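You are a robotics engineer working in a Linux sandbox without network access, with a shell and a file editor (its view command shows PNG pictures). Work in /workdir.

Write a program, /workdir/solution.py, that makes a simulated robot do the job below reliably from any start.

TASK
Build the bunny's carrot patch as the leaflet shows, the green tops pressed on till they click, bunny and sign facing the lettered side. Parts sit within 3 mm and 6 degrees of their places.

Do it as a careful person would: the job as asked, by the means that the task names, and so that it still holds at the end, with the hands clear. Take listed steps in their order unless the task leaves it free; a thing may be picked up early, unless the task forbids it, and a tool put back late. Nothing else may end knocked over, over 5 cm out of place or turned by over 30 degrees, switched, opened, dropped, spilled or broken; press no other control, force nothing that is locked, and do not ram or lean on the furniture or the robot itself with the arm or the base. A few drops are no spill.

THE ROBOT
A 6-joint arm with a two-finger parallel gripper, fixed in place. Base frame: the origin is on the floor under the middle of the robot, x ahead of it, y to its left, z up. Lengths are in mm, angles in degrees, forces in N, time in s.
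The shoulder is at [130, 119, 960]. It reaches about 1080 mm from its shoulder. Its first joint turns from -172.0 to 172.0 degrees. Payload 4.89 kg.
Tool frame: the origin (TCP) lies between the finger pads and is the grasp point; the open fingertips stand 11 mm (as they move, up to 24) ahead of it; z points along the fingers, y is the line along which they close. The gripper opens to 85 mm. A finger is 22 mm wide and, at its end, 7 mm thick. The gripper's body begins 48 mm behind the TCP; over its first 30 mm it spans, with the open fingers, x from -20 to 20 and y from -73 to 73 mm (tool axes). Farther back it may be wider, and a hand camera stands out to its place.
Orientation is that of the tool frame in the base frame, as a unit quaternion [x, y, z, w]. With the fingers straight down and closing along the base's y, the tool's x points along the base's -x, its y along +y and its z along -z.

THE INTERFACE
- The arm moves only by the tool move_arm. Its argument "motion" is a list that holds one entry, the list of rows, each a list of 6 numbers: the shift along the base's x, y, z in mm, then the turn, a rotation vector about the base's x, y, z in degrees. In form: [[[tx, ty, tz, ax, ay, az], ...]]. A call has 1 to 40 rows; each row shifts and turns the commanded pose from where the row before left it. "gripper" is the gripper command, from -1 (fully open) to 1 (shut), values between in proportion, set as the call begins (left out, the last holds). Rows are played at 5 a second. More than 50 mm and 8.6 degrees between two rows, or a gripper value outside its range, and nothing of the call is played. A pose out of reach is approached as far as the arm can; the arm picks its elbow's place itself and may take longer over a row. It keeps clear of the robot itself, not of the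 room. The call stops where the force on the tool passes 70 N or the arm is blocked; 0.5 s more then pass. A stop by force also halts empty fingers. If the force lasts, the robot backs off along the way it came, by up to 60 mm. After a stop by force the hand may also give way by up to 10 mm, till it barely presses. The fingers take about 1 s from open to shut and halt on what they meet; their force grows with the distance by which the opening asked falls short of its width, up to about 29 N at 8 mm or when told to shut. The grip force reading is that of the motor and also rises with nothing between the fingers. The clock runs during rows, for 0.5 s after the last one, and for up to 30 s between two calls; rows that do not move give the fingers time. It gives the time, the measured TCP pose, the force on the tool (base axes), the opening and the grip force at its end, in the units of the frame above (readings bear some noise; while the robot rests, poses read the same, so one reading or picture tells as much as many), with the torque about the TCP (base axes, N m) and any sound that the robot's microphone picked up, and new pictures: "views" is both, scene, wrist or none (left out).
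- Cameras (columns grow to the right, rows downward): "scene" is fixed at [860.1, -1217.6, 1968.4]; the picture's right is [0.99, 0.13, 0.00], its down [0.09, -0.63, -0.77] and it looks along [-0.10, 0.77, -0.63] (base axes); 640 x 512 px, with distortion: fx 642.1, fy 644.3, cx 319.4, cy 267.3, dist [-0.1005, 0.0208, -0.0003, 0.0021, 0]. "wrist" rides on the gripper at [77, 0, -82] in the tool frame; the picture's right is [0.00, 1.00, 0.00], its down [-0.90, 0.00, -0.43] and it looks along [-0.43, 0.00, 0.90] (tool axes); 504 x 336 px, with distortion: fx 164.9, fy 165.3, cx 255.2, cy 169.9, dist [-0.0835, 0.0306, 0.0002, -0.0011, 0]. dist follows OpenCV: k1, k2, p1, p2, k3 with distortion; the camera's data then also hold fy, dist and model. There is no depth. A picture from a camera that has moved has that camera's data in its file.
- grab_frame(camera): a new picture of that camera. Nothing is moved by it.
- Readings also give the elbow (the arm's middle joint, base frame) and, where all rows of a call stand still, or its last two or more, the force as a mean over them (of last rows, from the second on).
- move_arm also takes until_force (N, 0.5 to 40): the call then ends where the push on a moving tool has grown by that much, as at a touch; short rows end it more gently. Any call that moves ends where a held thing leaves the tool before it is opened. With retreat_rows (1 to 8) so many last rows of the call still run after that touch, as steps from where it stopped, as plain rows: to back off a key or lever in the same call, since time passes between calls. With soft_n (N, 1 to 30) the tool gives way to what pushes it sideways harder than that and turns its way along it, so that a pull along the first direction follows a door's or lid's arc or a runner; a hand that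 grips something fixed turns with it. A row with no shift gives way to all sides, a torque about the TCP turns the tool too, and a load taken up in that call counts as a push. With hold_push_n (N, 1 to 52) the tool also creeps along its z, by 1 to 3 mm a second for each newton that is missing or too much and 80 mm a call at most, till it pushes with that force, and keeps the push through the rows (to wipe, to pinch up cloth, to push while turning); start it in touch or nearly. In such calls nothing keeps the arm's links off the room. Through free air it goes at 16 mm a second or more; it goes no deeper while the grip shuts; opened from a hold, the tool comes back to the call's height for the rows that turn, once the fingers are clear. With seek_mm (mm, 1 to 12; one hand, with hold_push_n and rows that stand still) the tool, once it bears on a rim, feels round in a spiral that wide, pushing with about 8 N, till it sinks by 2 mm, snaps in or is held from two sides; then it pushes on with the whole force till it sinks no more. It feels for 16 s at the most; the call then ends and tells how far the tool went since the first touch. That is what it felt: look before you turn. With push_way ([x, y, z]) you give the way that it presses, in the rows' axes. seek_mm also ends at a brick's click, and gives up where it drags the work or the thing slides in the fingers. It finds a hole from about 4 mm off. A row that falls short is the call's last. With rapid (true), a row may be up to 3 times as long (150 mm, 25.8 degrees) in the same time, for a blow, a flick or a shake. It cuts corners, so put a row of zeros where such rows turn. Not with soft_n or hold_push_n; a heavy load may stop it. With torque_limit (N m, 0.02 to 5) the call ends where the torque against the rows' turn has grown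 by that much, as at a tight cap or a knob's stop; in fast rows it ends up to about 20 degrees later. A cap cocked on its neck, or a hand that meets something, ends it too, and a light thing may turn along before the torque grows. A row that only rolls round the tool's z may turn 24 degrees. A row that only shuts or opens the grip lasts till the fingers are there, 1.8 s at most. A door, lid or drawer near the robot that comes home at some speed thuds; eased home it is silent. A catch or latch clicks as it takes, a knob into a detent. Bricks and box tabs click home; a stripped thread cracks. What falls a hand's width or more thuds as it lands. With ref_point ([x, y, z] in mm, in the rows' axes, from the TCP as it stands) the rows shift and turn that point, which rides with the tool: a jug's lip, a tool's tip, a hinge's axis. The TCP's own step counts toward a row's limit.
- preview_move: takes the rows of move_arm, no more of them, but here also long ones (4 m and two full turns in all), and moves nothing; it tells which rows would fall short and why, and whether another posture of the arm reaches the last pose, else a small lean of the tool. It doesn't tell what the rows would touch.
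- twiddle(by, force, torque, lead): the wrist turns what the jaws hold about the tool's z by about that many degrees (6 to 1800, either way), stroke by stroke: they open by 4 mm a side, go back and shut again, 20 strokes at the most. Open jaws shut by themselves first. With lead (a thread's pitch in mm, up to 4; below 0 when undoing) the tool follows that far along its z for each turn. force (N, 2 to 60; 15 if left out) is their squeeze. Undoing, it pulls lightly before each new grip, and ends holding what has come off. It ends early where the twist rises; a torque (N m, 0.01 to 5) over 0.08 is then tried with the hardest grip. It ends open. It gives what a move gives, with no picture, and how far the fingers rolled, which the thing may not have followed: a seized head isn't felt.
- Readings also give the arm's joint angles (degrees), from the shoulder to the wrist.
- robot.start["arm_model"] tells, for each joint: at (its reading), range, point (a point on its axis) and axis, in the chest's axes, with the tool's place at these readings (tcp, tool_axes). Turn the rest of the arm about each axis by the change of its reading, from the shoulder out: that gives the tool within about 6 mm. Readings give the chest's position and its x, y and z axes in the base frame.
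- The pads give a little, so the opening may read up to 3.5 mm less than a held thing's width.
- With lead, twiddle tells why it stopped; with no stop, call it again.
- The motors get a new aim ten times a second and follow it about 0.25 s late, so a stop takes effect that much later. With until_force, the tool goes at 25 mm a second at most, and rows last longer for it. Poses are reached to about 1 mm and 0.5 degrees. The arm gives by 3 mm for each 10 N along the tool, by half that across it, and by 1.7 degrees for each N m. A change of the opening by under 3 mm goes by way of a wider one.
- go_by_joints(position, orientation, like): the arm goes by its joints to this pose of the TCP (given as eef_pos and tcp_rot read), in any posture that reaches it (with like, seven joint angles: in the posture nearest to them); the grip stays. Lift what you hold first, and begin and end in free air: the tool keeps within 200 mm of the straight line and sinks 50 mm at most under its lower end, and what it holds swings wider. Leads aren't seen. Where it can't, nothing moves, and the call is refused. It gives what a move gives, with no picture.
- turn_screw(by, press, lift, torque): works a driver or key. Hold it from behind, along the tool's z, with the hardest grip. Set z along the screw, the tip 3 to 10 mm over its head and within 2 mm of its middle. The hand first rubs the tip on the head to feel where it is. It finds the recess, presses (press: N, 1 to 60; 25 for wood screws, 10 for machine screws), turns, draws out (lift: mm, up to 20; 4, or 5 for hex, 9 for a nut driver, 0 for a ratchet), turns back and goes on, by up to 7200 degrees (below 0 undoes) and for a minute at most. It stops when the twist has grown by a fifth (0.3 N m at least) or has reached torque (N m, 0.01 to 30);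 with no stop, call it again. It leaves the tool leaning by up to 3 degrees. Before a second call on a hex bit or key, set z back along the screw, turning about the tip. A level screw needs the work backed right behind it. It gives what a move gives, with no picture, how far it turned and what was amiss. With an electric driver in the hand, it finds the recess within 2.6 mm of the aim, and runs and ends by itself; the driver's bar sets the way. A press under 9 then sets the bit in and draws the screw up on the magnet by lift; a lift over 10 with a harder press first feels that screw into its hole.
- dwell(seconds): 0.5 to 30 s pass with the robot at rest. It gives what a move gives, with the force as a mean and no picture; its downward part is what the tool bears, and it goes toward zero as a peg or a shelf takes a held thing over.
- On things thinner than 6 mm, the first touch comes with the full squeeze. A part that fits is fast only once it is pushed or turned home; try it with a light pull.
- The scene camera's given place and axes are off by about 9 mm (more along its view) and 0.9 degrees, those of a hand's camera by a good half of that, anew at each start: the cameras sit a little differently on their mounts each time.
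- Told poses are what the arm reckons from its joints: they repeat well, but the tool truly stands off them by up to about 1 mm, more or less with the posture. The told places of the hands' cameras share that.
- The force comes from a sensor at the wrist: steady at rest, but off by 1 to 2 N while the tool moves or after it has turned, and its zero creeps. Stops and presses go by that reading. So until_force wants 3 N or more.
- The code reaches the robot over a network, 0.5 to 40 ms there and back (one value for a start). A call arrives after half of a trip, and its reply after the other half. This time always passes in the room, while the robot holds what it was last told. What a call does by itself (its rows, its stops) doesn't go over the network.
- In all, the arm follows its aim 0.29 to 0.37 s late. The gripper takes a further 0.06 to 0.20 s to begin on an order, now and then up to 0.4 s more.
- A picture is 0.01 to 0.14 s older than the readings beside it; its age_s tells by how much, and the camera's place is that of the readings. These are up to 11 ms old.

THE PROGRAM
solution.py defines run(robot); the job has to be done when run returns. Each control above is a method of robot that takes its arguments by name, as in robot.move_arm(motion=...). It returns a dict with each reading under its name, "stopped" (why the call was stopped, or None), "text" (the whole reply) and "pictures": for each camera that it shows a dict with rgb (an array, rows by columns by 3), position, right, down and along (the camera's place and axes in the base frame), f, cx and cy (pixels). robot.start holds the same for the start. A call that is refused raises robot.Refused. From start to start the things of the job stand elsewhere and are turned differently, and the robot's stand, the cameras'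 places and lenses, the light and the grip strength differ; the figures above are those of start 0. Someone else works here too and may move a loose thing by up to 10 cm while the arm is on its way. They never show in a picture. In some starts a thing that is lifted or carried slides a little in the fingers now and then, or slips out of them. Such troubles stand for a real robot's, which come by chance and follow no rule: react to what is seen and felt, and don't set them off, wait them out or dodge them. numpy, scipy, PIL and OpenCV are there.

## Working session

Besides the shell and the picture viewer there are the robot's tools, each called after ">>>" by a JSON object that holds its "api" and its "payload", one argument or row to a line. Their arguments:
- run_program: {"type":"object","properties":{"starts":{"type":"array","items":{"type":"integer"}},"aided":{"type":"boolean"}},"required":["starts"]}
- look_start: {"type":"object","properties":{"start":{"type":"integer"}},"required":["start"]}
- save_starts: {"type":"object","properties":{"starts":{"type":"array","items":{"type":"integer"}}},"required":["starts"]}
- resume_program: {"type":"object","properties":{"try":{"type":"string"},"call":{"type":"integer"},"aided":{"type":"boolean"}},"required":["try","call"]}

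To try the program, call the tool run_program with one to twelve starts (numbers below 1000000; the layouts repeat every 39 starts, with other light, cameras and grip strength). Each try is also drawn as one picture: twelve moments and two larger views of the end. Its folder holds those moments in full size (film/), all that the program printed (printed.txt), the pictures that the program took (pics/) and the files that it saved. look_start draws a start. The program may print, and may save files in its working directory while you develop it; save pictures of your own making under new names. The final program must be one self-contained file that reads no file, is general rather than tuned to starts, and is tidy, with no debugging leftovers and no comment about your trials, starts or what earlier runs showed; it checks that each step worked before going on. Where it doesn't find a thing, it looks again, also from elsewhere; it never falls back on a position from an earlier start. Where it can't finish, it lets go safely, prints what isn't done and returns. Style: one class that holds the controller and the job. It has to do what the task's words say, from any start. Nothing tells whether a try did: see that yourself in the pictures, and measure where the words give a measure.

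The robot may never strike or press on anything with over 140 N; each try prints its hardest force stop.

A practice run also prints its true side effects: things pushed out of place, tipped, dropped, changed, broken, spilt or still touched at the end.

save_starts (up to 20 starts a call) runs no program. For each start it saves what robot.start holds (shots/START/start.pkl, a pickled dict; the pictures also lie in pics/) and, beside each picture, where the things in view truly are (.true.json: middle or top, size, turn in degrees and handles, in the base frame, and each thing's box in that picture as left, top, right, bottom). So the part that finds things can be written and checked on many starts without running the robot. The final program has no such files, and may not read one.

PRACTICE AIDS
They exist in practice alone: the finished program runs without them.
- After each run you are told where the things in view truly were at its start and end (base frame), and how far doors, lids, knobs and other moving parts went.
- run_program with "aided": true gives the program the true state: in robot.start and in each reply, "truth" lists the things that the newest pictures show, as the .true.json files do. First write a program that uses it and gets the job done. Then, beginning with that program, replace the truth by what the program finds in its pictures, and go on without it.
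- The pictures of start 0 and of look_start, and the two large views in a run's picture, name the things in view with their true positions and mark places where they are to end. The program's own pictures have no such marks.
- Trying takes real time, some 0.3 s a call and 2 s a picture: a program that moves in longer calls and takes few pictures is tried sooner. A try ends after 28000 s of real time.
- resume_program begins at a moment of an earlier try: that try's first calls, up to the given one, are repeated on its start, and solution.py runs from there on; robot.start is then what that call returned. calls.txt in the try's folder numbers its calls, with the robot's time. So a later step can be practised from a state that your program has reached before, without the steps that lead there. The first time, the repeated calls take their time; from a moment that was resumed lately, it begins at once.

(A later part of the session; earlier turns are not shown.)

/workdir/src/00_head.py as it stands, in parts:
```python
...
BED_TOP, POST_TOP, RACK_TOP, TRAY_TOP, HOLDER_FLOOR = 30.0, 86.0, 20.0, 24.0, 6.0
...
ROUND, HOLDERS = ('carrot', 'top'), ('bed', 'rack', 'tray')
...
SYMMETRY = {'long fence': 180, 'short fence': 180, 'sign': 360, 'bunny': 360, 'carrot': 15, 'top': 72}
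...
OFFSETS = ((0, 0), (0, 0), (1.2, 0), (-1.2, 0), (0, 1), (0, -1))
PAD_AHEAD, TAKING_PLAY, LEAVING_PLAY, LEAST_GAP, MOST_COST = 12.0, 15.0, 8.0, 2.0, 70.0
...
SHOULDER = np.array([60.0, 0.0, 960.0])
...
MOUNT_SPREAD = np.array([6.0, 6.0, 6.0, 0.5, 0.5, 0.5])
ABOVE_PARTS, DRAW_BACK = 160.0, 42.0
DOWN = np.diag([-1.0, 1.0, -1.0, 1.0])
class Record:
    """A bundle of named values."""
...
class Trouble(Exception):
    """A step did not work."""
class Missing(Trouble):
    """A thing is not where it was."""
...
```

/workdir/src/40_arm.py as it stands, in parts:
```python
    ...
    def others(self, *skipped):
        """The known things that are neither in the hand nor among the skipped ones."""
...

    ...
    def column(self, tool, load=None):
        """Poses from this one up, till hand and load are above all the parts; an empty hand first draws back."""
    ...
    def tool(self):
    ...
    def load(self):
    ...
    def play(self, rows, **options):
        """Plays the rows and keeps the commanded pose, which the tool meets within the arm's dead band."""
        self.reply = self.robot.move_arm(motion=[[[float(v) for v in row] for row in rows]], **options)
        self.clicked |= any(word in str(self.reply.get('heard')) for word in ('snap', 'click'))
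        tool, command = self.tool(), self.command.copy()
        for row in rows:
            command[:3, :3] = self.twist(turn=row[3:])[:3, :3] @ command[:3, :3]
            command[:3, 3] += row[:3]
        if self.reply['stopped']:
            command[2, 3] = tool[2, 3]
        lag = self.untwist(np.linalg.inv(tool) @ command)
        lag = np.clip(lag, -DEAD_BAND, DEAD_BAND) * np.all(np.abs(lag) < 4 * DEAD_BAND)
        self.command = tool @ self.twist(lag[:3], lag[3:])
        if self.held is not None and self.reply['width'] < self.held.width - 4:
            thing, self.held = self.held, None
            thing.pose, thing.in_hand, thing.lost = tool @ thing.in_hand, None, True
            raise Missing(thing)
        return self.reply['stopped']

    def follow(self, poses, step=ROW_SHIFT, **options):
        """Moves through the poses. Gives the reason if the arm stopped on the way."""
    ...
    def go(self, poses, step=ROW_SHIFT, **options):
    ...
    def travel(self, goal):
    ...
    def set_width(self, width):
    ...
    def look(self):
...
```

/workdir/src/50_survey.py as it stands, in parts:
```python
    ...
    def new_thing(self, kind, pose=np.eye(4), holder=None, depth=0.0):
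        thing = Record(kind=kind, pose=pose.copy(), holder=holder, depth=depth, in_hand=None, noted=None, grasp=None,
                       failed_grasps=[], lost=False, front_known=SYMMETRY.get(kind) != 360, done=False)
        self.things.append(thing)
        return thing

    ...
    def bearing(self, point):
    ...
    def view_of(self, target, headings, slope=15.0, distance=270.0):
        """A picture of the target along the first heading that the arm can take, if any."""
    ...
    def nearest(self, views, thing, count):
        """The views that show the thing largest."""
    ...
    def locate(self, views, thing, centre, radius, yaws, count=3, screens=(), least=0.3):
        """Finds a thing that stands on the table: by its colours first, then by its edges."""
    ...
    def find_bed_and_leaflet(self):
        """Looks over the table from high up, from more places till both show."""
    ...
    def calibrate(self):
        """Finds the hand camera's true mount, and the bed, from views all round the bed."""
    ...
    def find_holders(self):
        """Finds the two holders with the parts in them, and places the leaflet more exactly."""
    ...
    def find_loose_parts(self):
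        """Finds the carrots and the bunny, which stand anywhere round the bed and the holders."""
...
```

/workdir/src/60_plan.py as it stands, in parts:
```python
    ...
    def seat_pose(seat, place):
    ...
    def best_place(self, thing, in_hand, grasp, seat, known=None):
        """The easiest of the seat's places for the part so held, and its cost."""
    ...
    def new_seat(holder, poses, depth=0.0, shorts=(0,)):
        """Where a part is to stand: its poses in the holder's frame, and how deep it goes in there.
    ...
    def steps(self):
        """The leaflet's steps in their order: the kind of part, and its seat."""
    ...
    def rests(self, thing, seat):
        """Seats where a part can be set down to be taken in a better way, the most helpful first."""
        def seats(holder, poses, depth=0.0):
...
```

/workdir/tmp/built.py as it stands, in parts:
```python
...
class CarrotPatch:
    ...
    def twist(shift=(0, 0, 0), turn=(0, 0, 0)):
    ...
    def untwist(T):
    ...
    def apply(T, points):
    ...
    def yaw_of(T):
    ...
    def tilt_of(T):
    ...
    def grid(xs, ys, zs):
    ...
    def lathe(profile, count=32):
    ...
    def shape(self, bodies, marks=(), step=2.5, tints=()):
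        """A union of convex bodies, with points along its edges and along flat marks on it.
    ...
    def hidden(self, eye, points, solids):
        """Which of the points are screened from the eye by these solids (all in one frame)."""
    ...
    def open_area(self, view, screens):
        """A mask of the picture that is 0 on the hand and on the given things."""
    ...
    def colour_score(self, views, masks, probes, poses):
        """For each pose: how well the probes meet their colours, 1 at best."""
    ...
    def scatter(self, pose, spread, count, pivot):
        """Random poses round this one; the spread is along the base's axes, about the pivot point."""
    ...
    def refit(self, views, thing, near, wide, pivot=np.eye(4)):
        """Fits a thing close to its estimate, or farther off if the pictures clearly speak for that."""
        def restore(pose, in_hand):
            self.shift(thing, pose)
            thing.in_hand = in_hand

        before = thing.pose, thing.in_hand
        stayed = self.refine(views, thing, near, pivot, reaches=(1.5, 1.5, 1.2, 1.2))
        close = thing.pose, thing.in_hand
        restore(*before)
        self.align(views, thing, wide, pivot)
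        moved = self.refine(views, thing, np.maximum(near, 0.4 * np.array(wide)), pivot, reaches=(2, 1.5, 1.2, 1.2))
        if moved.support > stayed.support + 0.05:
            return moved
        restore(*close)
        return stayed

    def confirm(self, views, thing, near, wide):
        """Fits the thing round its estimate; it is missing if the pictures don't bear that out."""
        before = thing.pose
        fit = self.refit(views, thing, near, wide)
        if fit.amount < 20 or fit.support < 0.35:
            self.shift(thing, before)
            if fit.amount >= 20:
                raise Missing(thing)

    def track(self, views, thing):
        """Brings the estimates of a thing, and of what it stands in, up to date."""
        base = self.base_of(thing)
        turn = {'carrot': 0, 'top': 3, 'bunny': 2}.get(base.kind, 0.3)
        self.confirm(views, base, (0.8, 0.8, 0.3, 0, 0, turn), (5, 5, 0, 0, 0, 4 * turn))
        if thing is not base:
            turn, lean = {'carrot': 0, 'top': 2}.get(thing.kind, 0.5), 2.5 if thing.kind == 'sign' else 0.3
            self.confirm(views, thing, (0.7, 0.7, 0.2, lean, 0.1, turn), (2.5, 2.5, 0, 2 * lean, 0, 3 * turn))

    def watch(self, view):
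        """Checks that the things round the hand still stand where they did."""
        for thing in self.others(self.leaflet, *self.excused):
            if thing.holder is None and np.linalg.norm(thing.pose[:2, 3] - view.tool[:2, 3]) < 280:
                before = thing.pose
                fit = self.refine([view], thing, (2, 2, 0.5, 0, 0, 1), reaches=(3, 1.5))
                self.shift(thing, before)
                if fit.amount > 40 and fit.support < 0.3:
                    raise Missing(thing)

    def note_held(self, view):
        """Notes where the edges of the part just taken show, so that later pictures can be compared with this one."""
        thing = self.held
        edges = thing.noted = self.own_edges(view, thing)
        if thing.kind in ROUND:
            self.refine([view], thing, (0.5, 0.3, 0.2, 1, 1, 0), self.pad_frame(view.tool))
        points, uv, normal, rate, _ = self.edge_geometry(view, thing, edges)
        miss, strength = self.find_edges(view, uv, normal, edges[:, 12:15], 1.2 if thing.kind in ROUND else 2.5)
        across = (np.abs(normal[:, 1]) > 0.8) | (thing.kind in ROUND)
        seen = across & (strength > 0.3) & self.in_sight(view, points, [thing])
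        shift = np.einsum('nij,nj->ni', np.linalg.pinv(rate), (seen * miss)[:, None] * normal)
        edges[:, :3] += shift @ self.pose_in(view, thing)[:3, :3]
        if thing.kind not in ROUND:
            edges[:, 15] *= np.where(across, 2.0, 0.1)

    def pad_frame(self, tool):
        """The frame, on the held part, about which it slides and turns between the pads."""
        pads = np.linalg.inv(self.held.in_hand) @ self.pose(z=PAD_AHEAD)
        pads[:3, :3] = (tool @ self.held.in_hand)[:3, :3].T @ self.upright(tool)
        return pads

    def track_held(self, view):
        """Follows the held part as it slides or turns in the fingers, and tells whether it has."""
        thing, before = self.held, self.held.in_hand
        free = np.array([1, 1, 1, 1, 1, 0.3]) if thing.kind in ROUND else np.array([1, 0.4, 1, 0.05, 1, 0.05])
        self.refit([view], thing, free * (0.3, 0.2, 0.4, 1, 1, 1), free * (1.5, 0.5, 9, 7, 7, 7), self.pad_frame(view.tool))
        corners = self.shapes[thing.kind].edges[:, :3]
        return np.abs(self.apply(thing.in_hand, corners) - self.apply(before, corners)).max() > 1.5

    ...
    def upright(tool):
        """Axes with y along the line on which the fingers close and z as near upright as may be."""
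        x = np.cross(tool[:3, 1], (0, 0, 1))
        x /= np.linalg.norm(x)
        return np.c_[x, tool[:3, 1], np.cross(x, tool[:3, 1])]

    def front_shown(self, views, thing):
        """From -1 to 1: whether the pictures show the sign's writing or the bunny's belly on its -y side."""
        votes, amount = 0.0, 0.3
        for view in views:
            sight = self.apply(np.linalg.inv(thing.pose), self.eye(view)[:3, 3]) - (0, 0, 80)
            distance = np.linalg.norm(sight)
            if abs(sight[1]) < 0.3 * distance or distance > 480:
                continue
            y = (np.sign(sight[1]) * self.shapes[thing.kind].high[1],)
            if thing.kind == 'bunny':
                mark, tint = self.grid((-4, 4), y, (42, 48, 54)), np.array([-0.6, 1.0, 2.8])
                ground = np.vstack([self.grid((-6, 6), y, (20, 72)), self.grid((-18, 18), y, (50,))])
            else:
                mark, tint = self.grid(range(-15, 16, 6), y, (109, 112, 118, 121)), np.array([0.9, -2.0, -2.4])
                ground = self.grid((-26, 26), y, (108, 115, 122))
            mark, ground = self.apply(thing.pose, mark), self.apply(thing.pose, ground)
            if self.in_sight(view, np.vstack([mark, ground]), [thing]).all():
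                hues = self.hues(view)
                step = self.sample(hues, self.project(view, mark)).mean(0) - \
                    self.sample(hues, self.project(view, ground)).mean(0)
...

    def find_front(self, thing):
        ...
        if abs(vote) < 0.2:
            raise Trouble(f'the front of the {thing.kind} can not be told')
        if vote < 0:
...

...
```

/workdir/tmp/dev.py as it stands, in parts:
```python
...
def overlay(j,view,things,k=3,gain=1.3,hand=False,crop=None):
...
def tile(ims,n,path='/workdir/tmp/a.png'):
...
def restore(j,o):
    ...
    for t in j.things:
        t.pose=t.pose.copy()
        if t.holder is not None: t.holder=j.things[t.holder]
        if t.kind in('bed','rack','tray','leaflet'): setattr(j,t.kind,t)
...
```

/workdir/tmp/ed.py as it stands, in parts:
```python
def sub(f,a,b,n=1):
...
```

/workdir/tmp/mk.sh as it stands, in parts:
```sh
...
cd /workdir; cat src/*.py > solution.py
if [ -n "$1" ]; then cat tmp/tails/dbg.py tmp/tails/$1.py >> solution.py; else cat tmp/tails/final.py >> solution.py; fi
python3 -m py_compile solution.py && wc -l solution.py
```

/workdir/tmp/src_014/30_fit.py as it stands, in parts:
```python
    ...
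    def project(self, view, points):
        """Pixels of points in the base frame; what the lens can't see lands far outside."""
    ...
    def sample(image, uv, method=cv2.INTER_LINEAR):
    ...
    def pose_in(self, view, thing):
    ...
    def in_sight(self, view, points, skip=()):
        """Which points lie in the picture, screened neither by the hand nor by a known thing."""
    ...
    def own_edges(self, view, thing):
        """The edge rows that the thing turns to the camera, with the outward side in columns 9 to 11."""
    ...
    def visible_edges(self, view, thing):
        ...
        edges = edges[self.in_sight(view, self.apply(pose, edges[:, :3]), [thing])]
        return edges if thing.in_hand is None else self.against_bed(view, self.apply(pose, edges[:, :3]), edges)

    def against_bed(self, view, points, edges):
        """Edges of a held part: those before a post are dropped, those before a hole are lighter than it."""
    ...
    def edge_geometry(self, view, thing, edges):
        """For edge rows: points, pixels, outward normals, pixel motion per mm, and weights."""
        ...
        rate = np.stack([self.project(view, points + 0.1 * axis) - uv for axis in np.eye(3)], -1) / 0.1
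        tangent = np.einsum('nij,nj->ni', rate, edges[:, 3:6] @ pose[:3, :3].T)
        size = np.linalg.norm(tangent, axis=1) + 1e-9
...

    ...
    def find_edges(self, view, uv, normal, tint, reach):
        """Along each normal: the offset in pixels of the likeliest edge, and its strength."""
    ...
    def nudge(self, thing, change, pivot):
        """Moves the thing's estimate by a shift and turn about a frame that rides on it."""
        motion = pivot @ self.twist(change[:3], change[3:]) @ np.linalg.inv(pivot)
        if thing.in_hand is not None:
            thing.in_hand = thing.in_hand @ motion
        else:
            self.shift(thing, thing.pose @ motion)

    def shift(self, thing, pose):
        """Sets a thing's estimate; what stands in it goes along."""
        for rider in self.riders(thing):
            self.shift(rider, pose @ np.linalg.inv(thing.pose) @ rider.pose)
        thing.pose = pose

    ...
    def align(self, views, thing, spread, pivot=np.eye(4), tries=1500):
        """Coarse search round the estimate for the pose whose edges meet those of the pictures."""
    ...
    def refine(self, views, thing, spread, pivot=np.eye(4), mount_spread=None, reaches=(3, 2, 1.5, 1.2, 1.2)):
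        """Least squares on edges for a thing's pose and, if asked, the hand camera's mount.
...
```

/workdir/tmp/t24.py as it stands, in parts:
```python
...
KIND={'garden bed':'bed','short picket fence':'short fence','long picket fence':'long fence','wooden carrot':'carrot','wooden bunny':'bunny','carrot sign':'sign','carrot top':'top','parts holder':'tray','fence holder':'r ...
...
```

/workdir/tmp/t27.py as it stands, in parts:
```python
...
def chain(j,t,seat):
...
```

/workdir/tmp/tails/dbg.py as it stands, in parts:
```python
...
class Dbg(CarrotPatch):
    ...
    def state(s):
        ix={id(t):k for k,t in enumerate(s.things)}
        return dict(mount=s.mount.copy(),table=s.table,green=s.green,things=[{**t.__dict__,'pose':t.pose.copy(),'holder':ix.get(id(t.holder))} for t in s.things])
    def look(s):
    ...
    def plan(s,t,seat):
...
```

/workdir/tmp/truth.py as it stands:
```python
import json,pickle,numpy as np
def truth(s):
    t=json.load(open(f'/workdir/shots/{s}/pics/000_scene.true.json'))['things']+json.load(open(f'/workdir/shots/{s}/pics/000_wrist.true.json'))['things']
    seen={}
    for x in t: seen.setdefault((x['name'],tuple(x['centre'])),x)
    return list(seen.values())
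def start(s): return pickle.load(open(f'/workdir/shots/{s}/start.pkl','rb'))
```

```bash
cd /workdir/tmp; python3 - <<'E'
from ed import *
# ---- arm
sub('40_arm.py',"""        self.reply = self.robot.move_arm(motion=[[[float(v) for v in row] for row in rows]], **options)
""","""        try:
            self.reply = self.robot.move_arm(motion=[[[float(v) for v in row] for row in rows]], **options)
        except self.robot.Refused as refusal:
            raise Trouble(f'a move was refused: {refusal}') from refusal
""")
sub('40_arm.py',"""        if self.held is not None and self.reply['width'] < self.held.width - 4:
            thing, self.held = self.held, None
            thing.pose, thing.in_hand, thing.lost = tool @ thing.in_hand, None, True
""","""        if self.held is not None and self.reply['width'] < 0.4 * self.held.grasp.width:
            thing, self.held = self.held, None
            thing.pose, thing.in_hand = tool @ thing.in_hand, None
""")
sub('50_survey.py',"""                       failed_grasps=[], lost=False,""","""                       failed_grasps=[], seats=[], lost=False,""")
sub('30_fit.py',"""        return edges if thing.in_hand is None else self.against_bed(view, self.apply(pose, edges[:, :3]), edges)
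""","""        if thing.in_hand is not None:
            return self.against_bed(view, self.apply(pose, edges[:, :3]), edges)
        for other in self.others(thing):
            if other.kind == thing.kind and thing.kind in ROUND:
                back = np.linalg.inv(other.pose)
                eye = self.apply(back, self.eye(view)[:3, 3])
                beyond = eye + 3 * (self.apply(back @ pose, edges[:, :3] + 0.5 * edges[:, 9:12]) - eye)
                edges = edges[~self.hidden(eye, beyond, self.shapes[other.kind].solids)]
        return edges
""")
E
cat > ../src/70_track.py <<'E'

    # ------------------------------------------------------------------ keeping track of things

    def base_of(self, thing):
        return thing if thing.holder is None else self.base_of(thing.holder)

    def middle(self, thing):
        """The frame in the middle of a thing, in its own axes."""
        return self.pose(z=self.shapes[thing.kind].high[2] / 2)

    def level_frame(self, thing):
        """The frame in the middle of a thing that has the axes of the base."""
        frame = self.middle(thing)
        frame[:3, :3] = thing.pose[:3, :3].T
        return frame

    def apart(self, thing, first, second):
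        """How far the thing's edges move, at the most, between two poses."""
        points = self.shapes[thing.kind].edges[:, :3]
        return np.linalg.norm(self.apply(first, points) - self.apply(second, points), axis=1).max()

    def refit(self, views, thing, near, wide, pivot=np.eye(4)):
        """Fits a thing close to its estimate, or farther off if the pictures clearly speak for that."""
        def restore(pose, in_hand):
            self.shift(thing, pose)
            thing.in_hand = in_hand

        before = thing.pose, thing.in_hand
        stayed = self.refine(views, thing, near, pivot, reaches=(1.5, 1.5, 1.2, 1.2))
        close = thing.pose, thing.in_hand
        restore(*before)
        self.align(views, thing, wide, pivot)
        moved = self.refine(views, thing, np.maximum(near, 0.4 * np.array(wide)), pivot, reaches=(2, 1.5, 1.2, 1.2))
        if moved.support > stayed.support + 0.05:
            return moved
        restore(*close)
        return stayed

    def confirm(self, views, thing, near, wide, pivot=np.eye(4)):
        """Fits the thing round its estimate; it is missing if the pictures don't bear that out."""
        before = thing.pose
        fit = self.refit(views, thing, near, wide, pivot)
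        if fit.amount < 20 or fit.support < 0.35:
            self.shift(thing, before)
            if fit.amount >= 20 and thing not in self.excused:
                raise Missing(thing)

    def track(self, views, thing):
        """Brings the estimates of a thing, and of what it stands in, up to date."""
        base = self.base_of(thing)
        reach = np.linalg.norm(np.ptp(self.apply(base.pose, self.shapes[base.kind].edges[:, :3]), axis=0)[:2]) / 2
        turn = 0.0 if base.kind == 'carrot' and self.tilt_of(base.pose) < 10 else 45 / reach
        self.confirm(views, base, (0.8, 0.8, 0.3, 0, 0, turn), (5, 5, 0, 0, 0, 4 * turn), self.level_frame(base))
        if thing is not base:
            turn, lean = {'carrot': 0, 'top': 2}.get(thing.kind, 0.5), 2.5 if thing.kind == 'sign' else 0.3
            self.confirm(views, thing, (0.7, 0.7, 0.2, lean, 0.1, turn), (2.5, 2.5, 0, 2 * lean, 0, 3 * turn))

    def watch(self, view):
        """Checks that the things round the hand still stand where they did."""
        for thing in self.others(self.leaflet, *self.excused):
            if thing.holder is None and np.linalg.norm(thing.pose[:2, 3] - view.tool[:2, 3]) < 280:
                before = thing.pose
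                fit = self.refine([view], thing, (2, 2, 0.5, 0, 0, 1), self.level_frame(thing), reaches=(3, 1.5))
                self.shift(thing, before)
                if fit.amount > 40 and fit.support < 0.3:
                    raise Missing(thing)

    def expect_held(self, view):
        """Takes the held part's edges from its shape. Seen edge-on, only those across the picture tell much."""
        thing = self.held
        edges = thing.noted = self.own_edges(view, thing)
        telling = (np.abs(self.edge_geometry(view, thing, edges)[2][:, 1]) > 0.8) | (not thing.grasp.firm)
        if thing.grasp.firm:
            edges[:, 15] *= np.where(telling, 2.0, 0.1)
        return telling

    def note_held(self, view):
        """Notes where the edges of the part just taken show, so that later pictures can be compared with this one."""
        thing = self.held
        telling = self.expect_held(view)
        if not thing.grasp.firm:
            self.refine([view], thing, (0.5, 0.3, 0.2, 1, 1, 0), self.pad_frame(view.tool))
        points, uv, normal, rate, _ = self.edge_geometry(view, thing, thing.noted)
        miss, strength = self.find_edges(view, uv, normal, thing.noted[:, 12:15], 2.5 if thing.grasp.firm else 1.2)
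        seen = telling & (strength > 0.3) & self.in_sight(view, points, [thing])
        shift = np.einsum('nij,nj->ni', np.linalg.pinv(rate), (seen * miss)[:, None] * normal)
        thing.noted[:, :3] += shift @ self.pose_in(view, thing)[:3, :3]

    def pad_frame(self, tool):
        """The frame, on the held part, about which it slides and turns between the pads."""
        pads = np.linalg.inv(self.held.in_hand) @ self.pose(z=PAD_AHEAD)
        pads[:3, :3] = (tool @ self.held.in_hand)[:3, :3].T @ self.upright(tool)
        return pads

    def track_held(self, view):
        """Follows the held part as it slides or turns in the fingers, and tells whether it has."""
        thing, before = self.held, self.held.in_hand
        free = np.array([1, 0.4, 1, 0.05, 1, 0.05] if thing.grasp.firm else [1, 1, 1, 1, 1, 0.3])
        pads = self.pad_frame(view.tool)
        fit = self.refit([view], thing, free * (0.3, 0.2, 0.4, 1, 1, 1), free * (1.5, 0.5, 9, 7, 7, 7), pads)
        if fit.support < 0.55:
            best = fit.support + 0.1, thing.in_hand, thing.noted
            for x, z, turn in itertools.product((0, -6, 6), range(0, -36, -7), range(-28, 29, 7)):
                thing.in_hand = before
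                self.nudge(thing, np.array([x, 0, z, 0, turn, 0.0]), pads)
                self.expect_held(view)
                pivot = self.pad_frame(view.tool)
                self.align([view], thing, free * (3.5, 0, 4, 4, 4, 0), pivot, 300)
                slid = self.refine([view], thing, free * (2, 0.3, 3, 3, 3, 1), pivot, reaches=(2, 1.2))
                merit = slid.support * min(1.0, slid.amount / max(0.6 * fit.amount, 10)) - (abs(x) + abs(turn) - z) / 800
                if merit > best[0]:
                    best = merit, thing.in_hand, thing.noted
            _, thing.in_hand, thing.noted = best
        return self.apart(thing, before, thing.in_hand) > 2

    @staticmethod
    def upright(tool):
        """Axes with y along the line on which the fingers close and z as near upright as may be."""
        x = np.cross(tool[:3, 1], (0, 0, 1))
        x /= np.linalg.norm(x)
        return np.c_[x, tool[:3, 1], np.cross(x, tool[:3, 1])]

    def front_shown(self, views, thing):
        """From -1 to 1: whether the pictures show the sign's writing or the bunny's belly on its -y side."""
        votes, amount = 0.0, 0.3
        for view in views:
            sight = self.apply(np.linalg.inv(thing.pose), self.eye(view)[:3, 3]) - (0, 0, 80)
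            distance = np.linalg.norm(sight)
            if abs(sight[1]) < 0.3 * distance or distance > 480:
                continue
            y = (np.sign(sight[1]) * self.shapes[thing.kind].high[1],)
            if thing.kind == 'bunny':
                mark, tint = self.grid((-4, 4), y, (42, 48, 54)), np.array([-0.6, 1.0, 2.8])
                ground = np.vstack([self.grid((-6, 6), y, (20, 72)), self.grid((-18, 18), y, (50,))])
            else:
                mark, tint = self.grid(range(-15, 16, 6), y, (109, 112, 118, 121)), np.array([0.9, -2.0, -2.4])
                ground = self.grid((-26, 26), y, (108, 115, 122))
            mark, ground = self.apply(thing.pose, mark), self.apply(thing.pose, ground)
            if self.in_sight(view, np.vstack([mark, ground]), [thing]).all():
                hues = self.hues(view)
                step = self.sample(hues, self.project(view, mark)).mean(0) - \
                    self.sample(hues, self.project(view, ground)).mean(0)
                weight = abs(sight[1]) / distance * (300 / distance) ** 2
                votes -= np.sign(sight[1]) * weight * np.clip(3 * (step @ tint - 0.5), -1, 1)
                amount += weight
        return votes / amount

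    def find_front(self, thing):
        """Looks at the part's faces and turns its estimate so that -y is its front."""
        middle, views = self.apply(thing.pose, (0, 0, 80)), []
        for side, slope in ((1, 45), (-1, 45), (1, 30), (-1, 30)):
            way = side * thing.pose[:3, 1]
            if abs(way[2]) > 0.6:
                heading, slope = self.bearing(middle) + side * slope, 15
            else:
                heading = np.degrees(np.arctan2(way[1], way[0]))
            view = self.view_of(middle, heading + np.array([0, 25, -25, 45, -45]), slope, 230)
            if view is not None:
                views.append(view)
                self.track([view], thing)
            vote = self.front_shown(views, thing)
            if abs(vote) > 0.5:
                break
        if abs(vote) < 0.2:
            raise Trouble(f'the front of the {thing.kind} can not be told')
        if vote < 0:
            thing.pose = thing.pose @ self.pose(yaw=180)
        thing.front_known = True
E
cat > ../src/75_lost.py <<'E'

    # ------------------------------------------------------------------ finding what fell or was moved

    def views_round(self, point, turns=(-100, 0, 100), slope=25.0):
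        """Pictures of a place from several sides."""
        views = [self.view_of(point, self.bearing(point) + turn * np.array([1, 0.7, 0.4, 0]), slope, 260) for turn in turns]
        return [view for view in views if view is not None]

    @staticmethod
    def map_cells(points):
        return (points[..., 1::-1] + (1400, 200)) / 2

    def relief(self, thing):
        """A map of how high the other things stand on the table."""
        heights = np.zeros((900, 1400), np.float32)
        bodies = [self.apply(other.pose, body.corners) for other in self.others(thing, self.leaflet)
                  for body in self.shapes[other.kind].solids]
        for corners in sorted(bodies, key=lambda body: body[:, 2].max()):
            outline = cv2.convexHull(self.map_cells(corners).round().astype(np.int32))
            cv2.fillConvexPoly(heights, outline, corners[:, 2].max() - self.table)
        return heights

    def landed(self, thing, poses, heights):
        """The poses, each raised or lowered till the part touches what lies beneath it."""
        edges, poses = self.shapes[thing.kind].edges, poses.copy()
        points = edges[::len(edges) // 150 + 1, :3] @ poses[:, :3, :3].transpose(0, 2, 1) + poses[:, None, :3, 3]
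        ground = self.table + self.sample(heights, self.map_cells(points), cv2.INTER_NEAREST)
        poses[:, 2, 3] += np.max(ground - points[..., 2], 1)
        return poses

    def fallen_poses(self, views, thing, centre, radius, count=6):
        """The likeliest poses, by colour, of a part that stands, lies or leans anywhere within a circle."""
        probes = [probe for probe in self.shapes[thing.kind].probes if probe[0] != 'table']
        screens = [other for other in self.things if other is not thing and other.kind not in HOLDERS]
        masks, heights = [self.open_area(view, screens) for view in views], self.relief(thing)
        colour, _, local = probes[0]
        offsets = np.arange(-radius, radius + 1, 7.0)
        cells = self.grid(offsets + centre[0], offsets + centre[1], self.table + np.array([8, 32, 58]))
        cores = np.tile(np.eye(4), (len(cells), 1, 1))
        cores[:, :3, 3] = cells
        seen = self.colour_score(views, masks, [(colour, 1.0, self.lathe(((3, 0),), 3))], cores)
        likely = np.argsort(-seen)[:1500]
        cells = cells[self.random.choice(likely, 30000, p=seen[likely] ** 2 / np.sum(seen[likely] ** 2))]
        stances = np.array(self.stances(thing.kind))
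        poses = stances[self.random.integers(1, len(stances), len(cells)) * (self.random.random(len(cells)) > 0.15)]
        tips = self.random.normal(size=(len(cells), 3)) * (1, 1, 0) * self.random.choice((0, 0, 12, 30), (len(cells), 1))
        yaws = self.random.uniform(0, 360, (len(cells), 1)) * (0, 0, 1)
        turns = Rotation.from_rotvec(yaws, degrees=True) * Rotation.from_rotvec(tips, degrees=True)
        poses[:, :3, :3] = turns.as_matrix() @ poses[:, :3, :3]
        poses[:, :3, 3] = cells - poses[:, :3, :3] @ local[0]
        poses = self.landed(thing, poses, heights)
        found = []
        for pose in self.distinct(poses, self.colour_score(views, masks, probes, poses), local, 4 * count, 15):
            for scale in (1.0, 1.0, 0.7, 0.5, 0.3):
                tries = self.landed(thing, self.scatter(pose, scale * np.array([5, 5, 0, 6, 6, 6]), 150, local[0]), heights)
                scores = self.colour_score(views, masks, probes, tries)
                pose = tries[np.argmax(scores)]
            found.append((scores.max(), pose))
        scores, poses = map(np.array, zip(*found))
        return self.distinct(poses[scores > 0.3], scores[scores > 0.3], local, count, 8)

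    @staticmethod
    def distinct(poses, scores, local, count, gap):
        """The best of the poses that differ, at the given points of the part, by so much."""
        points = local @ poses[:, :3, :3].transpose(0, 2, 1) + poses[:, None, :3, 3]
        chosen, scores = [], scores.copy()
        while len(chosen) < count and np.any(scores > 0):
            best = np.argmax(scores)
            chosen.append(poses[best])
            scores[np.linalg.norm(points - points[best], axis=2).max(1) < gap] = 0
        return chosen

    def leeway(self, thing, shift):
        """The spread of a free fit about the part's middle that moves its edges by about so much."""
        half = self.shapes[thing.kind].high * (1, 1, 0.5)
        levers = np.sqrt(half @ half - half ** 2)
        return np.r_[shift, shift, shift, np.degrees(shift / levers) * (1, 1, thing.kind != 'carrot')]

    def best_fit(self, views, thing, poses, shift):
        """Fits the part freely from each of the poses, keeps the best, and gives its merit."""
        best, best_merit, pivot = thing.pose, 0.0, self.middle(thing)
        probes = [probe for probe in self.shapes[thing.kind].probes if probe[0] != 'table']
        for thing.pose in poses:
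            near = self.nearest(views, thing, 4)
            self.align(near, thing, self.leeway(thing, shift), pivot, 1000)
            fit = self.refine(near, thing, self.leeway(thing, shift), pivot)
            screens = [other for other in self.things if other is not thing and other.kind not in HOLDERS]
            colour = self.colour_score(near, [self.open_area(view, screens) for view in near], probes, thing.pose[None])[0]
            merit = fit.support * np.sqrt(colour) * fit.amount / (fit.amount + 10)
            if merit > best_merit:
                best, best_merit = thing.pose, merit
        thing.pose = best
        return best_merit

    def look_alikes(self, thing):
        """The part's pose, and others that show nearly the same: turned end for end, or off by a picket."""
        middle = self.middle(thing)
        poses = [thing.pose, thing.pose @ middle @ self.twist(turn=(0, 180, 0)) @ np.linalg.inv(middle)]
        if 'fence' in thing.kind:
            poses += [pose @ self.pose(x) for pose in poses for x in (-19, 19)]
        if thing.kind == 'top':
            poses += [pose @ self.pose(yaw=yaw) for pose in poses for yaw in (-24, 24)]
        return poses

    def settle(self, views, thing):
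        """Makes the estimate of a part exact if it is in one of its seats, or rests flat on the ground."""
        thing.holder, thing.depth, middle = None, 0.0, self.middle(thing)[:3, 3]
        for seat in thing.seats:
            pose = self.seat_pose(seat, seat.places[0])
            turned = [pose @ self.pose(yaw=yaw) for yaw in range(0, 360, 5 if thing.kind in ROUND else 180)]
            if seat.holder is not None and self.tilt_of(pose) < 5 and \
                    np.linalg.norm(self.apply(pose, middle) - self.apply(thing.pose, middle)) < 4 and \
                    min(self.apart(thing, other, thing.pose) for other in turned) < 10:
                thing.pose, thing.holder, thing.depth = pose, seat.holder, seat.depth
                return
        thing.front_known = SYMMETRY[thing.kind] != 360
        up = max((stance[2, :3] for stance in self.stances(thing.kind)), key=lambda axis: axis @ thing.pose[2, :3])
        turn = np.degrees(np.cross(thing.pose[:3, :3] @ up, (0, 0, 1)))
        free, pivot = thing.pose, self.level_frame(thing)
        flat = free @ pivot @ self.twist(turn=turn) @ np.linalg.inv(pivot)
        points = self.apply(flat, self.shapes[thing.kind].edges[:, :3])
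        misses = self.table + np.array([0, RACK_TOP, TRAY_TOP, BED_TOP]) - points[:, 2].min()
        under = self.sample(self.relief(thing), self.map_cells(self.apply(flat, [middle])), cv2.INTER_NEAREST)[0]
        flat = self.pose(z=misses[0] + under) @ flat
        if abs(misses[0] + under) < 4 and np.linalg.norm(turn) < 2 * self.leeway(thing, 4)[3:5].max():
            loose = self.refine(views, thing, self.leeway(thing, 1), self.middle(thing))
            free, thing.pose = thing.pose, flat
            spin = 0 if thing.kind == 'carrot' and self.tilt_of(flat) < 5 else 3
            if self.refine(views, thing, (2, 2, 0, 0, 0, spin), self.level_frame(thing)).support < loose.support - 0.06:
                thing.pose = free

    def as_seat(self, thing):
        """The seat in which the thing now stands."""
        frame = np.eye(4) if thing.holder is None else thing.holder.pose
        return self.new_seat(thing.holder, [np.linalg.inv(frame) @ thing.pose], thing.depth)

    def search(self, thing):
        """Looks for a part round its last place, and then farther and farther off."""
        thing.seats = thing.seats[-2:] + [self.as_seat(thing)]
        last, riders = thing.pose, [(rider, self.as_seat(rider)) for rider in self.riders(thing)]
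        centre = np.r_[self.apply(last, self.middle(thing)[:3, 3])[:2], self.table + 30]
        hints = [self.pose(z=rise) @ self.seat_pose(seat, seat.places[0]) for seat in thing.seats
                 for rise in np.arange(0, max(seat.depth - 10, 1), 12)]
        views = self.views_round(centre)
        for radius in (220, 450, 800):
            if self.best_fit(views, thing, hints + self.fallen_poses(views, thing, centre, radius), 4) > 0.15:
                self.best_fit(views, thing, self.look_alikes(thing), 4)
                close = self.views_round((thing.pose @ self.middle(thing))[:3, 3], (-140, -50, 50, 140), 20)
                views += close
                if self.best_fit(close, thing, self.look_alikes(thing), 3) > 0.3:
                    self.settle(close, thing)
                    for rider, seat in riders:
                        rider.pose = self.seat_pose(seat, seat.places[0])
                    return
            thing.pose = last
            for turn in range(0, 360, 60) if radius < 800 else ():
                spot = self.apply(self.pose(*centre, turn), (0.9 * radius, 0, 0))
                if 330 < np.linalg.norm(spot[:2] - SHOULDER[:2]) < 1150 and abs(self.bearing(spot)) < 95:
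                    views += self.views_round(spot, (0,), 15)
        raise Trouble(f'the {thing.kind} is not to be found')

    def find_again(self, thing):
        """Finds a thing that is not where it was, or where it was only roughly known to be."""
        before = thing.pose
        if thing.kind in HOLDERS:
            views = self.views_round(before[:3, 3], (-120, -40, 40, 120))
            screens = [other for other in self.things if self.base_of(other) is not thing]
            if not self.locate(views, thing, before[:3, 3], 140, self.yaw_of(before) + np.arange(-84, 85, 12), 4, screens):
                raise Trouble(f'the {thing.kind} is not to be found')
        else:
            self.search(thing)
        thing.lost = False
        if self.apart(thing, before, thing.pose) < 3 and thing.kind in HOLDERS + ('carrot',):
            self.excused.append(thing)
E
cat > ../src/80_job.py <<'E'

    # ------------------------------------------------------------------ taking and setting parts

    def way_down(self, goal):
        """The poses of the goal's column that lie below the tool, downwards."""
        poses = self.column(goal, self.load())
        return [step for step in poses[:0:-1][1::2] if step[2, 3] < self.command[2, 3] - 5] + poses[:1]

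    def take(self, thing, grasp):
        """Grips the part."""
        self.travel(self.column(thing.pose @ grasp.tool)[-1])
        self.set_width(grasp.opening)
        view = self.look()
        self.track([view], thing)
        self.watch(view)
        self.go([step for step in self.column(thing.pose @ grasp.tool)[:4:-1][1::2]] +
                [thing.pose @ grasp.tool @ self.pose(z=-DRAW_BACK)])
        self.track([self.look()], thing)
        goal = thing.pose @ grasp.tool
        thing.failed_grasps.append(grasp.tool)
        if self.follow([goal @ self.pose(z=-DRAW_BACK), goal], 5, until_force=6) and self.apart(thing, self.tool(), goal) > 3:
            raise Missing(thing)
        self.set_width(0)
        if abs(self.reply['width'] - grasp.width) > 3.5:
            self.set_width(grasp.opening)
            raise Missing(thing)
        thing.failed_grasps.pop()
        miss = self.untwist(np.linalg.inv(self.tool()) @ goal)
        thing.seats, thing.grasp = [self.as_seat(thing)], grasp
        thing.in_hand = self.twist(miss[:3] * (1, 0, 1), miss[3:] * (0, 1, 0)) @ grasp.in_hand
        self.held, thing.holder = thing, None
        self.note_held(self.look())

    def aim(self, seat, place, rise=0.0):
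        """The tool pose that has the held part so far above its place."""
        return self.pose(z=rise) @ self.seat_pose(seat, place) @ np.linalg.inv(self.held.in_hand)

    def sight(self, seat):
        """Looks at the seat and at the held part. Gives the picture, and whether the part has moved in the fingers."""
        view = self.look()
        moved = self.track_held(view)
        if seat.holder is not None:
            self.track([view], seat.holder)
        return view, moved

    def hover(self, seat, place):
        """Brings the held part just above a place on the seat that the hand can reach, and gives that place."""
        thing, height = self.held, 0 if place is None else 2
        for _ in range(8):
            if place is not None:
                alike = Record(**{**vars(seat), 'places': [other for other in seat.places if other.pose is place.pose]})
                place, cost = self.best_place(thing, thing.in_hand, thing.grasp, alike)
            if place is None or cost >= MOST_COST:
                (place, cost), height = self.best_place(thing, thing.in_hand, thing.grasp, seat), 0
            if cost >= MOST_COST or height == 3:
                return place if cost < MOST_COST else None
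            if height == 0:
                self.travel(self.column(self.aim(seat, place), self.load())[-1])
            elif height == 1 and self.follow(self.way_down(self.aim(seat, place, seat.depth + 18)), until_force=8):
                height = 0
                continue
            view, moved = self.sight(seat)
            if height == 0:
                self.watch(view)
            height = 3 if height else int(not moved)
        return None

    def lower(self, seat, place, offset):
        """Lowers the held part till it touches. Gives whether it did, and the height then left above its place."""
        def down(*stages):
            poses, last = [], self.command[2, 3] - self.aim(seat, place)[2, 3]
            for rise, step in stages:
                rise = max(rise, place.short or rise)
                if rise < last - 0.1:
                    heights = np.linspace(last, rise, int(np.ceil((last - rise) / step)) + 1)[1:]
                    poses += [self.pose(*offset) @ self.aim(seat, place, height) for height in heights]
                    last = rise
            return self.follow(poses, until_force=4) is not None

        entering, rest = (seat.depth - 7, 1.8), ((5, 4), (-12, 1.8))
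        touched = down(entering, *rest) if seat.depth < 30 else down(entering) or down(*rest)
        return touched, self.tool()[2, 3] - self.aim(seat, place)[2, 3]

    def set_down(self, seat):
        """Carries the held part to the seat, lowers it till it stands there, and lets go. Tells whether it did."""
        thing, place = self.held, None
        snaps = thing.kind == 'top' and seat.holder is not None
        for offset in OFFSETS:
            place = self.hover(seat, place)
            if place is None:
                return False
            chosen = self.new_seat(seat.holder, [place.pose], seat.depth)
            thing.seats = thing.seats[:1] + [chosen] * (not snaps)
            offset = (self.upright(self.command) @ np.r_[offset, 0])[:2]
            self.go([self.pose(*offset) @ self.aim(seat, place, seat.depth + 5)])
            self.clicked = False
            touched, height = self.lower(seat, place, offset)
            if snaps:
                home = self.clicked or (height < seat.depth - 4 and self.press_on())
            else:
                home = height < place.short + 3 if place.short else touched and height < SEATED
            if home:
                self.release(chosen)
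                return True
            self.go([self.pose(z=seat.depth + 18 - height) @ self.command], 10)
        thing.failed_grasps.append(thing.grasp.tool)
        return False

    def press_on(self):
        """Presses the held top on till it clicks, and tells whether it has."""
        for force in (8, 14, 24):
            if not self.clicked:
                self.follow([self.pose(z=-12) @ self.command], 1, until_force=force)
        return self.clicked

    def release(self, seat):
        thing = self.held
        thing.pose, thing.holder, thing.depth = self.seat_pose(seat, seat.places[0]), seat.holder, seat.depth
        self.held = thing.in_hand = None
        self.set_width(thing.grasp.width + LEAVING_PLAY)
        self.go([self.command @ self.pose(z=-DRAW_BACK)], 10)

    def check_seated(self, thing):
        """Checks that the part just let go is seen in its place."""
        view, seat = self.look(), self.as_seat(thing)
        self.track([view], thing)
        thing.pose = self.seat_pose(seat, seat.places[0])

    def in_seat(self, thing, seat):
        return thing.holder is seat.holder and any(self.apart(thing, thing.pose, self.seat_pose(seat, place)) < 4
                                                   for place in seat.places)

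    # ------------------------------------------------------------------ the job

    def advance(self, thing, seat):
        """Brings the part to its seat, or else to a rest on the way there."""
        if self.held is None and not thing.front_known:
            self.find_front(thing)
        for target in itertools.chain([seat], self.rests(thing, seat)):
            if self.held is None:
                grasp = self.plan(thing, target)[0]
                if grasp is None:
                    continue
                self.take(thing, grasp)
            if self.set_down(target):
                thing.lost = target is not seat
                return None if thing.lost else self.check_seated(thing)
        thing.lost = self.held is None
        raise Trouble(f'there is no way to bring the {thing.kind} to its place')

    def install(self, kind, seat):
        """Does one step of the leaflet, with the part that is easiest to bring there."""
        parts = [thing for thing in self.things if thing.kind == kind and not thing.done]
        thing = min(parts, key=lambda part: self.plan(part, seat)[1] if len(parts) > 1 else 0)
        self.excused, troubles = [], []
        for _ in range(MOST_MOVES):
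            try:
                for lost in [other for other in self.things if other.lost]:
                    self.find_again(lost)
                if self.in_seat(thing, seat):
                    thing.done = True
                    return
                self.advance(thing, seat)
            except Missing as trouble:
                trouble.thing.lost = True
            except Trouble as trouble:
                troubles.append(trouble)
                if len(troubles) > 2:
                    raise
        raise Trouble(f'the {kind} could not be set in its place')

    def build(self):
        self.find_bed_and_leaflet()
        self.calibrate()
        self.find_holders()
        self.find_loose_parts()
        for kind, seat in self.steps():
            self.install(kind, seat)
E
python3 - <<'E'
from ed import *
sub('00_head.py',"ABOVE_PARTS, DRAW_BACK = 160.0, 42.0","ABOVE_PARTS, DRAW_BACK, SEATED, MOST_MOVES = 160.0, 42.0, 7.0, 14")
sub('tmp/dev.py',"""        t.pose=t.pose.copy()
""","""        t.pose=t.pose.copy(); t.seats=[]
        if not hasattr(t,'failed_grasps'): t.failed_grasps=[]; t.grasp=Record(firm=t.kind not in ROUND and getattr(t,'width',0)<20,width=getattr(t,'width',0))
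        elif isinstance(t.grasp,dict): t.grasp=Record(**t.grasp)
""")
sub('tmp/tails/dbg.py',"""'pose':t.pose.copy(),'holder':ix.get(id(t.holder))}""","""'pose':t.pose.copy(),'holder':ix.get(id(t.holder)),'seats':[],'grasp':t.grasp and dict(vars(t.grasp)),'failed_grasps':list(t.failed_grasps)}""")
E
grep -n "truth" -m3 ../runs/014_start20/log.txt | cut -c1-100; python3 lg.py 014_start20 228 260 'DROP|TROUBLE|locate|search' | cut -c1-150; python3 - <<'E'
from dev import *
j,S=load('014_start20'); print(len(S)); print([x for x in S[86]['truth'] if 'long' in x['name']])
j,S=load('012_start19'); print(len(S), [ (k,o['call']) for k,o in enumerate(S[14:28],14)]); print([x for x in S[20]['truth'] if 'long' in x['name']])
E
```

```text
22:[  32 c19]    fit bed  [3] sup 0.66 amt 649 d [-0.2  0.2 -0.7 -0.1 -0.3 -0.3] e [0.1 0.1 0.1 0.1 
23:[  32 c19]    fit bed  [4] sup 0.68 amt 658 d [ 0.4  0.2  1.5  0.5 -0.2  0.3] e [0.1 0.1 0.2 0.1 
24:[  33 c19]    fit bed  [5] sup 0.74 amt 775 d [ 0.3  0.7  0.1  0.2  0.3 -0.4] e [0.1 0.1 0.1 0.1 
c230 DROP long fence [684.5, 73.2, 945.6] stopped in row 9: the held thing left the tool; the commanded pose is now the measured one 17 {} t 405.4
c230 ! TROUBLE the long fence is not where it was
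c236 > search long fence
c246 ! TROUBLE the long fence is not to be found
93
[{'name': 'long picket fence', 'centre': [610.0, -305.0, 796.0], 'size': [190.0, 6.0, 52.0], 'yaw': -120.0, 'tilt': 0, 'foot_top_z': [770.0, 822.0]}, {'name': 'long picket fence', 'centre': [690.0, 4.0, 779.0], 'size': [190.0, 6.0, 52.0], 'yaw': -86.0, 'tilt': 4, 'foot_top_z': [746.0, 812.0]}]
62 [(14, 32), (15, 37), (16, 39), (17, 41), (18, 43), (19, 45), (20, 47), (21, 49), (22, 51), (23, 54), (24, 56), (25, 60), (26, 62), (27, 65)]
[{'name': 'long picket fence', 'centre': [447.0, -54.0, 763.0], 'size': [190.0, 6.0, 52.0], 'yaw': -81.0, 'tilt': 90, 'foot_top_z': [760.0, 766.0]}, {'name': 'long picket fence', 'centre': [477.0, -48.0, 772.0], 'size': [190.0, 6.0, 52.0], 'yaw': -81.0, 'tilt': 8, 'foot_top_z': [746.0, 798.0]}]
```

```bash
cd /workdir/tmp; cat > t35.py <<'E'
from dev import *
from t24 import KIND
import time
def vs(j,t,o,P=None):
    P=t.pose if P is None else P
    c=(P@j.middle(t))[:3,3]; T=[x for x in o['truth'] if KIND.get(x['name'])==t.kind]
    x=min(T,key=lambda x:np.linalg.norm(np.array(x['centre'])-c)); z=j.apply(P,j.shapes[t.kind].edges[:,:3])[:,2]
    return f"{(c-x['centre']).round(0)} yaw {j.yaw_of(P):.0f}/{x['yaw']:.0f} tilt {np.degrees(np.arccos(P[2,2])):.0f}/{x['tilt']} z {z.min():.0f}-{z.max():.0f}/{x['foot_top_z']}"
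if __name__=='__main__':
  ims=[]
  for run,a,b,c in (('014_start20',84,87,92),('012_start19',15,18,23)):
    j,S=load(run); restore(j,S[a]); t=[t for t in j.things if t.lost][0]
    V=[view(j,o) for o in S[a:b]]; C=[view(j,o) for o in S[b:c]]; t0=time.time()
    P=j.fallen_poses(V,t,t.pose[:3,3],220); print(f'{time.time()-t0:.0f}s')
    for p in P: print('  ',vs(j,t,S[b],p), round(j.best_fit(V,t,[p],4),2), vs(j,t,S[b]))
    print(j.best_fit(V,t,P,4),vs(j,t,S[b])); print(j.best_fit(V,t,j.look_alikes(t),4),vs(j,t,S[b])); print(j.best_fit(C,t,j.look_alikes(t),3),vs(j,t,S[b]))
    j.settle(C,t); print(vs(j,t,S[b]),f'{time.time()-t0:.0f}s')
    ims+=[overlay(j,v,[t],k=3,crop=(600,500)) for v in C[:3]]
  tile(ims,3)
E
python3 t35.py
```

```text
1s
   [164. -12.  -4.] yaw 147/-86 tilt 95/4 z 739-811/[746.0, 812.0] 0.18 [167. -16.  -0.] yaw 146/-86 tilt 92/4 z 741-816/[746.0, 812.0]
   [139.  -5. -21.] yaw 168/-86 tilt 105/4 z 740-777/[746.0, 812.0] 0.15 [139.  -9. -22.] yaw 171/-86 tilt 103/4 z 743-772/[746.0, 812.0]
   [142.   8. -25.] yaw 177/-86 tilt 87/4 z 740-768/[746.0, 812.0] 0.18 [141.   2. -24.] yaw 179/-86 tilt 80/4 z 742-769/[746.0, 812.0]
   [143.   4.  -8.] yaw 1/-86 tilt 95/4 z 740-802/[746.0, 812.0] 0.16 [138.  -1.  -7.] yaw -0/-86 tilt 90/4 z 751-794/[746.0, 812.0]
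   [139.   7. -27.] yaw -3/-86 tilt 86/4 z 739-764/[746.0, 812.0] 0.2 [142.  -0. -29.] yaw -0/-86 tilt 81/4 z 740-760/[746.0, 812.0]
   [143.  -1. -22.] yaw 171/-86 tilt 92/4 z 740-774/[746.0, 812.0] 0.2 [141.  -3. -24.] yaw 176/-86 tilt 96/4 z 742-768/[746.0, 812.0]
0.19601673410720477 [141.   1. -24.] yaw 179/-86 tilt 90/4 z 744-765/[746.0, 812.0]
0.27302766323070743 [141.  -6. -26.] yaw -1/-86 tilt 80/4 z 741-764/[746.0, 812.0]
0.3276067376094716 [142.  -8. -31.] yaw -0/-86 tilt 80/4 z 739-757/[746.0, 812.0]
[142.  -8. -31.] yaw -0/-86 tilt 80/4 z 739-757/[746.0, 812.0] 5s
1s
   [-8.  6.  1.] yaw -82/-81 tilt 90/90 z 760-769/[760.0, 766.0] 0.54 [-5. -1.  0.] yaw -81/-81 tilt 90/90 z 760-766/[760.0, 766.0]
   [-7.  7.  0.] yaw 97/-81 tilt 90/90 z 760-766/[760.0, 766.0] 0.55 [-5. -1.  0.] yaw 99/-81 tilt 90/90 z 760-766/[760.0, 766.0]
   [-8. -3.  3.] yaw -84/-81 tilt 89/90 z 760-773/[760.0, 766.0] 0.54 [-5. -1.  0.] yaw -81/-81 tilt 90/90 z 760-767/[760.0, 766.0]
   [-4.  6.  2.] yaw 100/-81 tilt 91/90 z 760-770/[760.0, 766.0] 0.66 [0. 0. 0.] yaw 99/-81 tilt 91/90 z 760-767/[760.0, 766.0]
   [-5. -3.  2.] yaw 99/-81 tilt 90/90 z 760-771/[760.0, 766.0] 0.55 [-5. -1.  1.] yaw 99/-81 tilt 92/90 z 760-767/[760.0, 766.0]
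   [-4. -2.  4.] yaw -82/-81 tilt 89/90 z 760-774/[760.0, 766.0] 0.66 [0. 0. 0.] yaw -81/-81 tilt 91/90 z 759-767/[760.0, 766.0]
0.6591043965928546 [0. 0. 0.] yaw -81/-81 tilt 91/90 z 760-767/[760.0, 766.0]
0.6558475998987816 [0. 0. 0.] yaw -81/-81 tilt 91/90 z 759-767/[760.0, 766.0]
0.7155244473852707 [-0.  1. -0.] yaw -81/-81 tilt 91/90 z 760-766/[760.0, 766.0]
[-0.  1. -0.] yaw -81/-81 tilt 90/90 z 760-766/[760.0, 766.0] 7s
```

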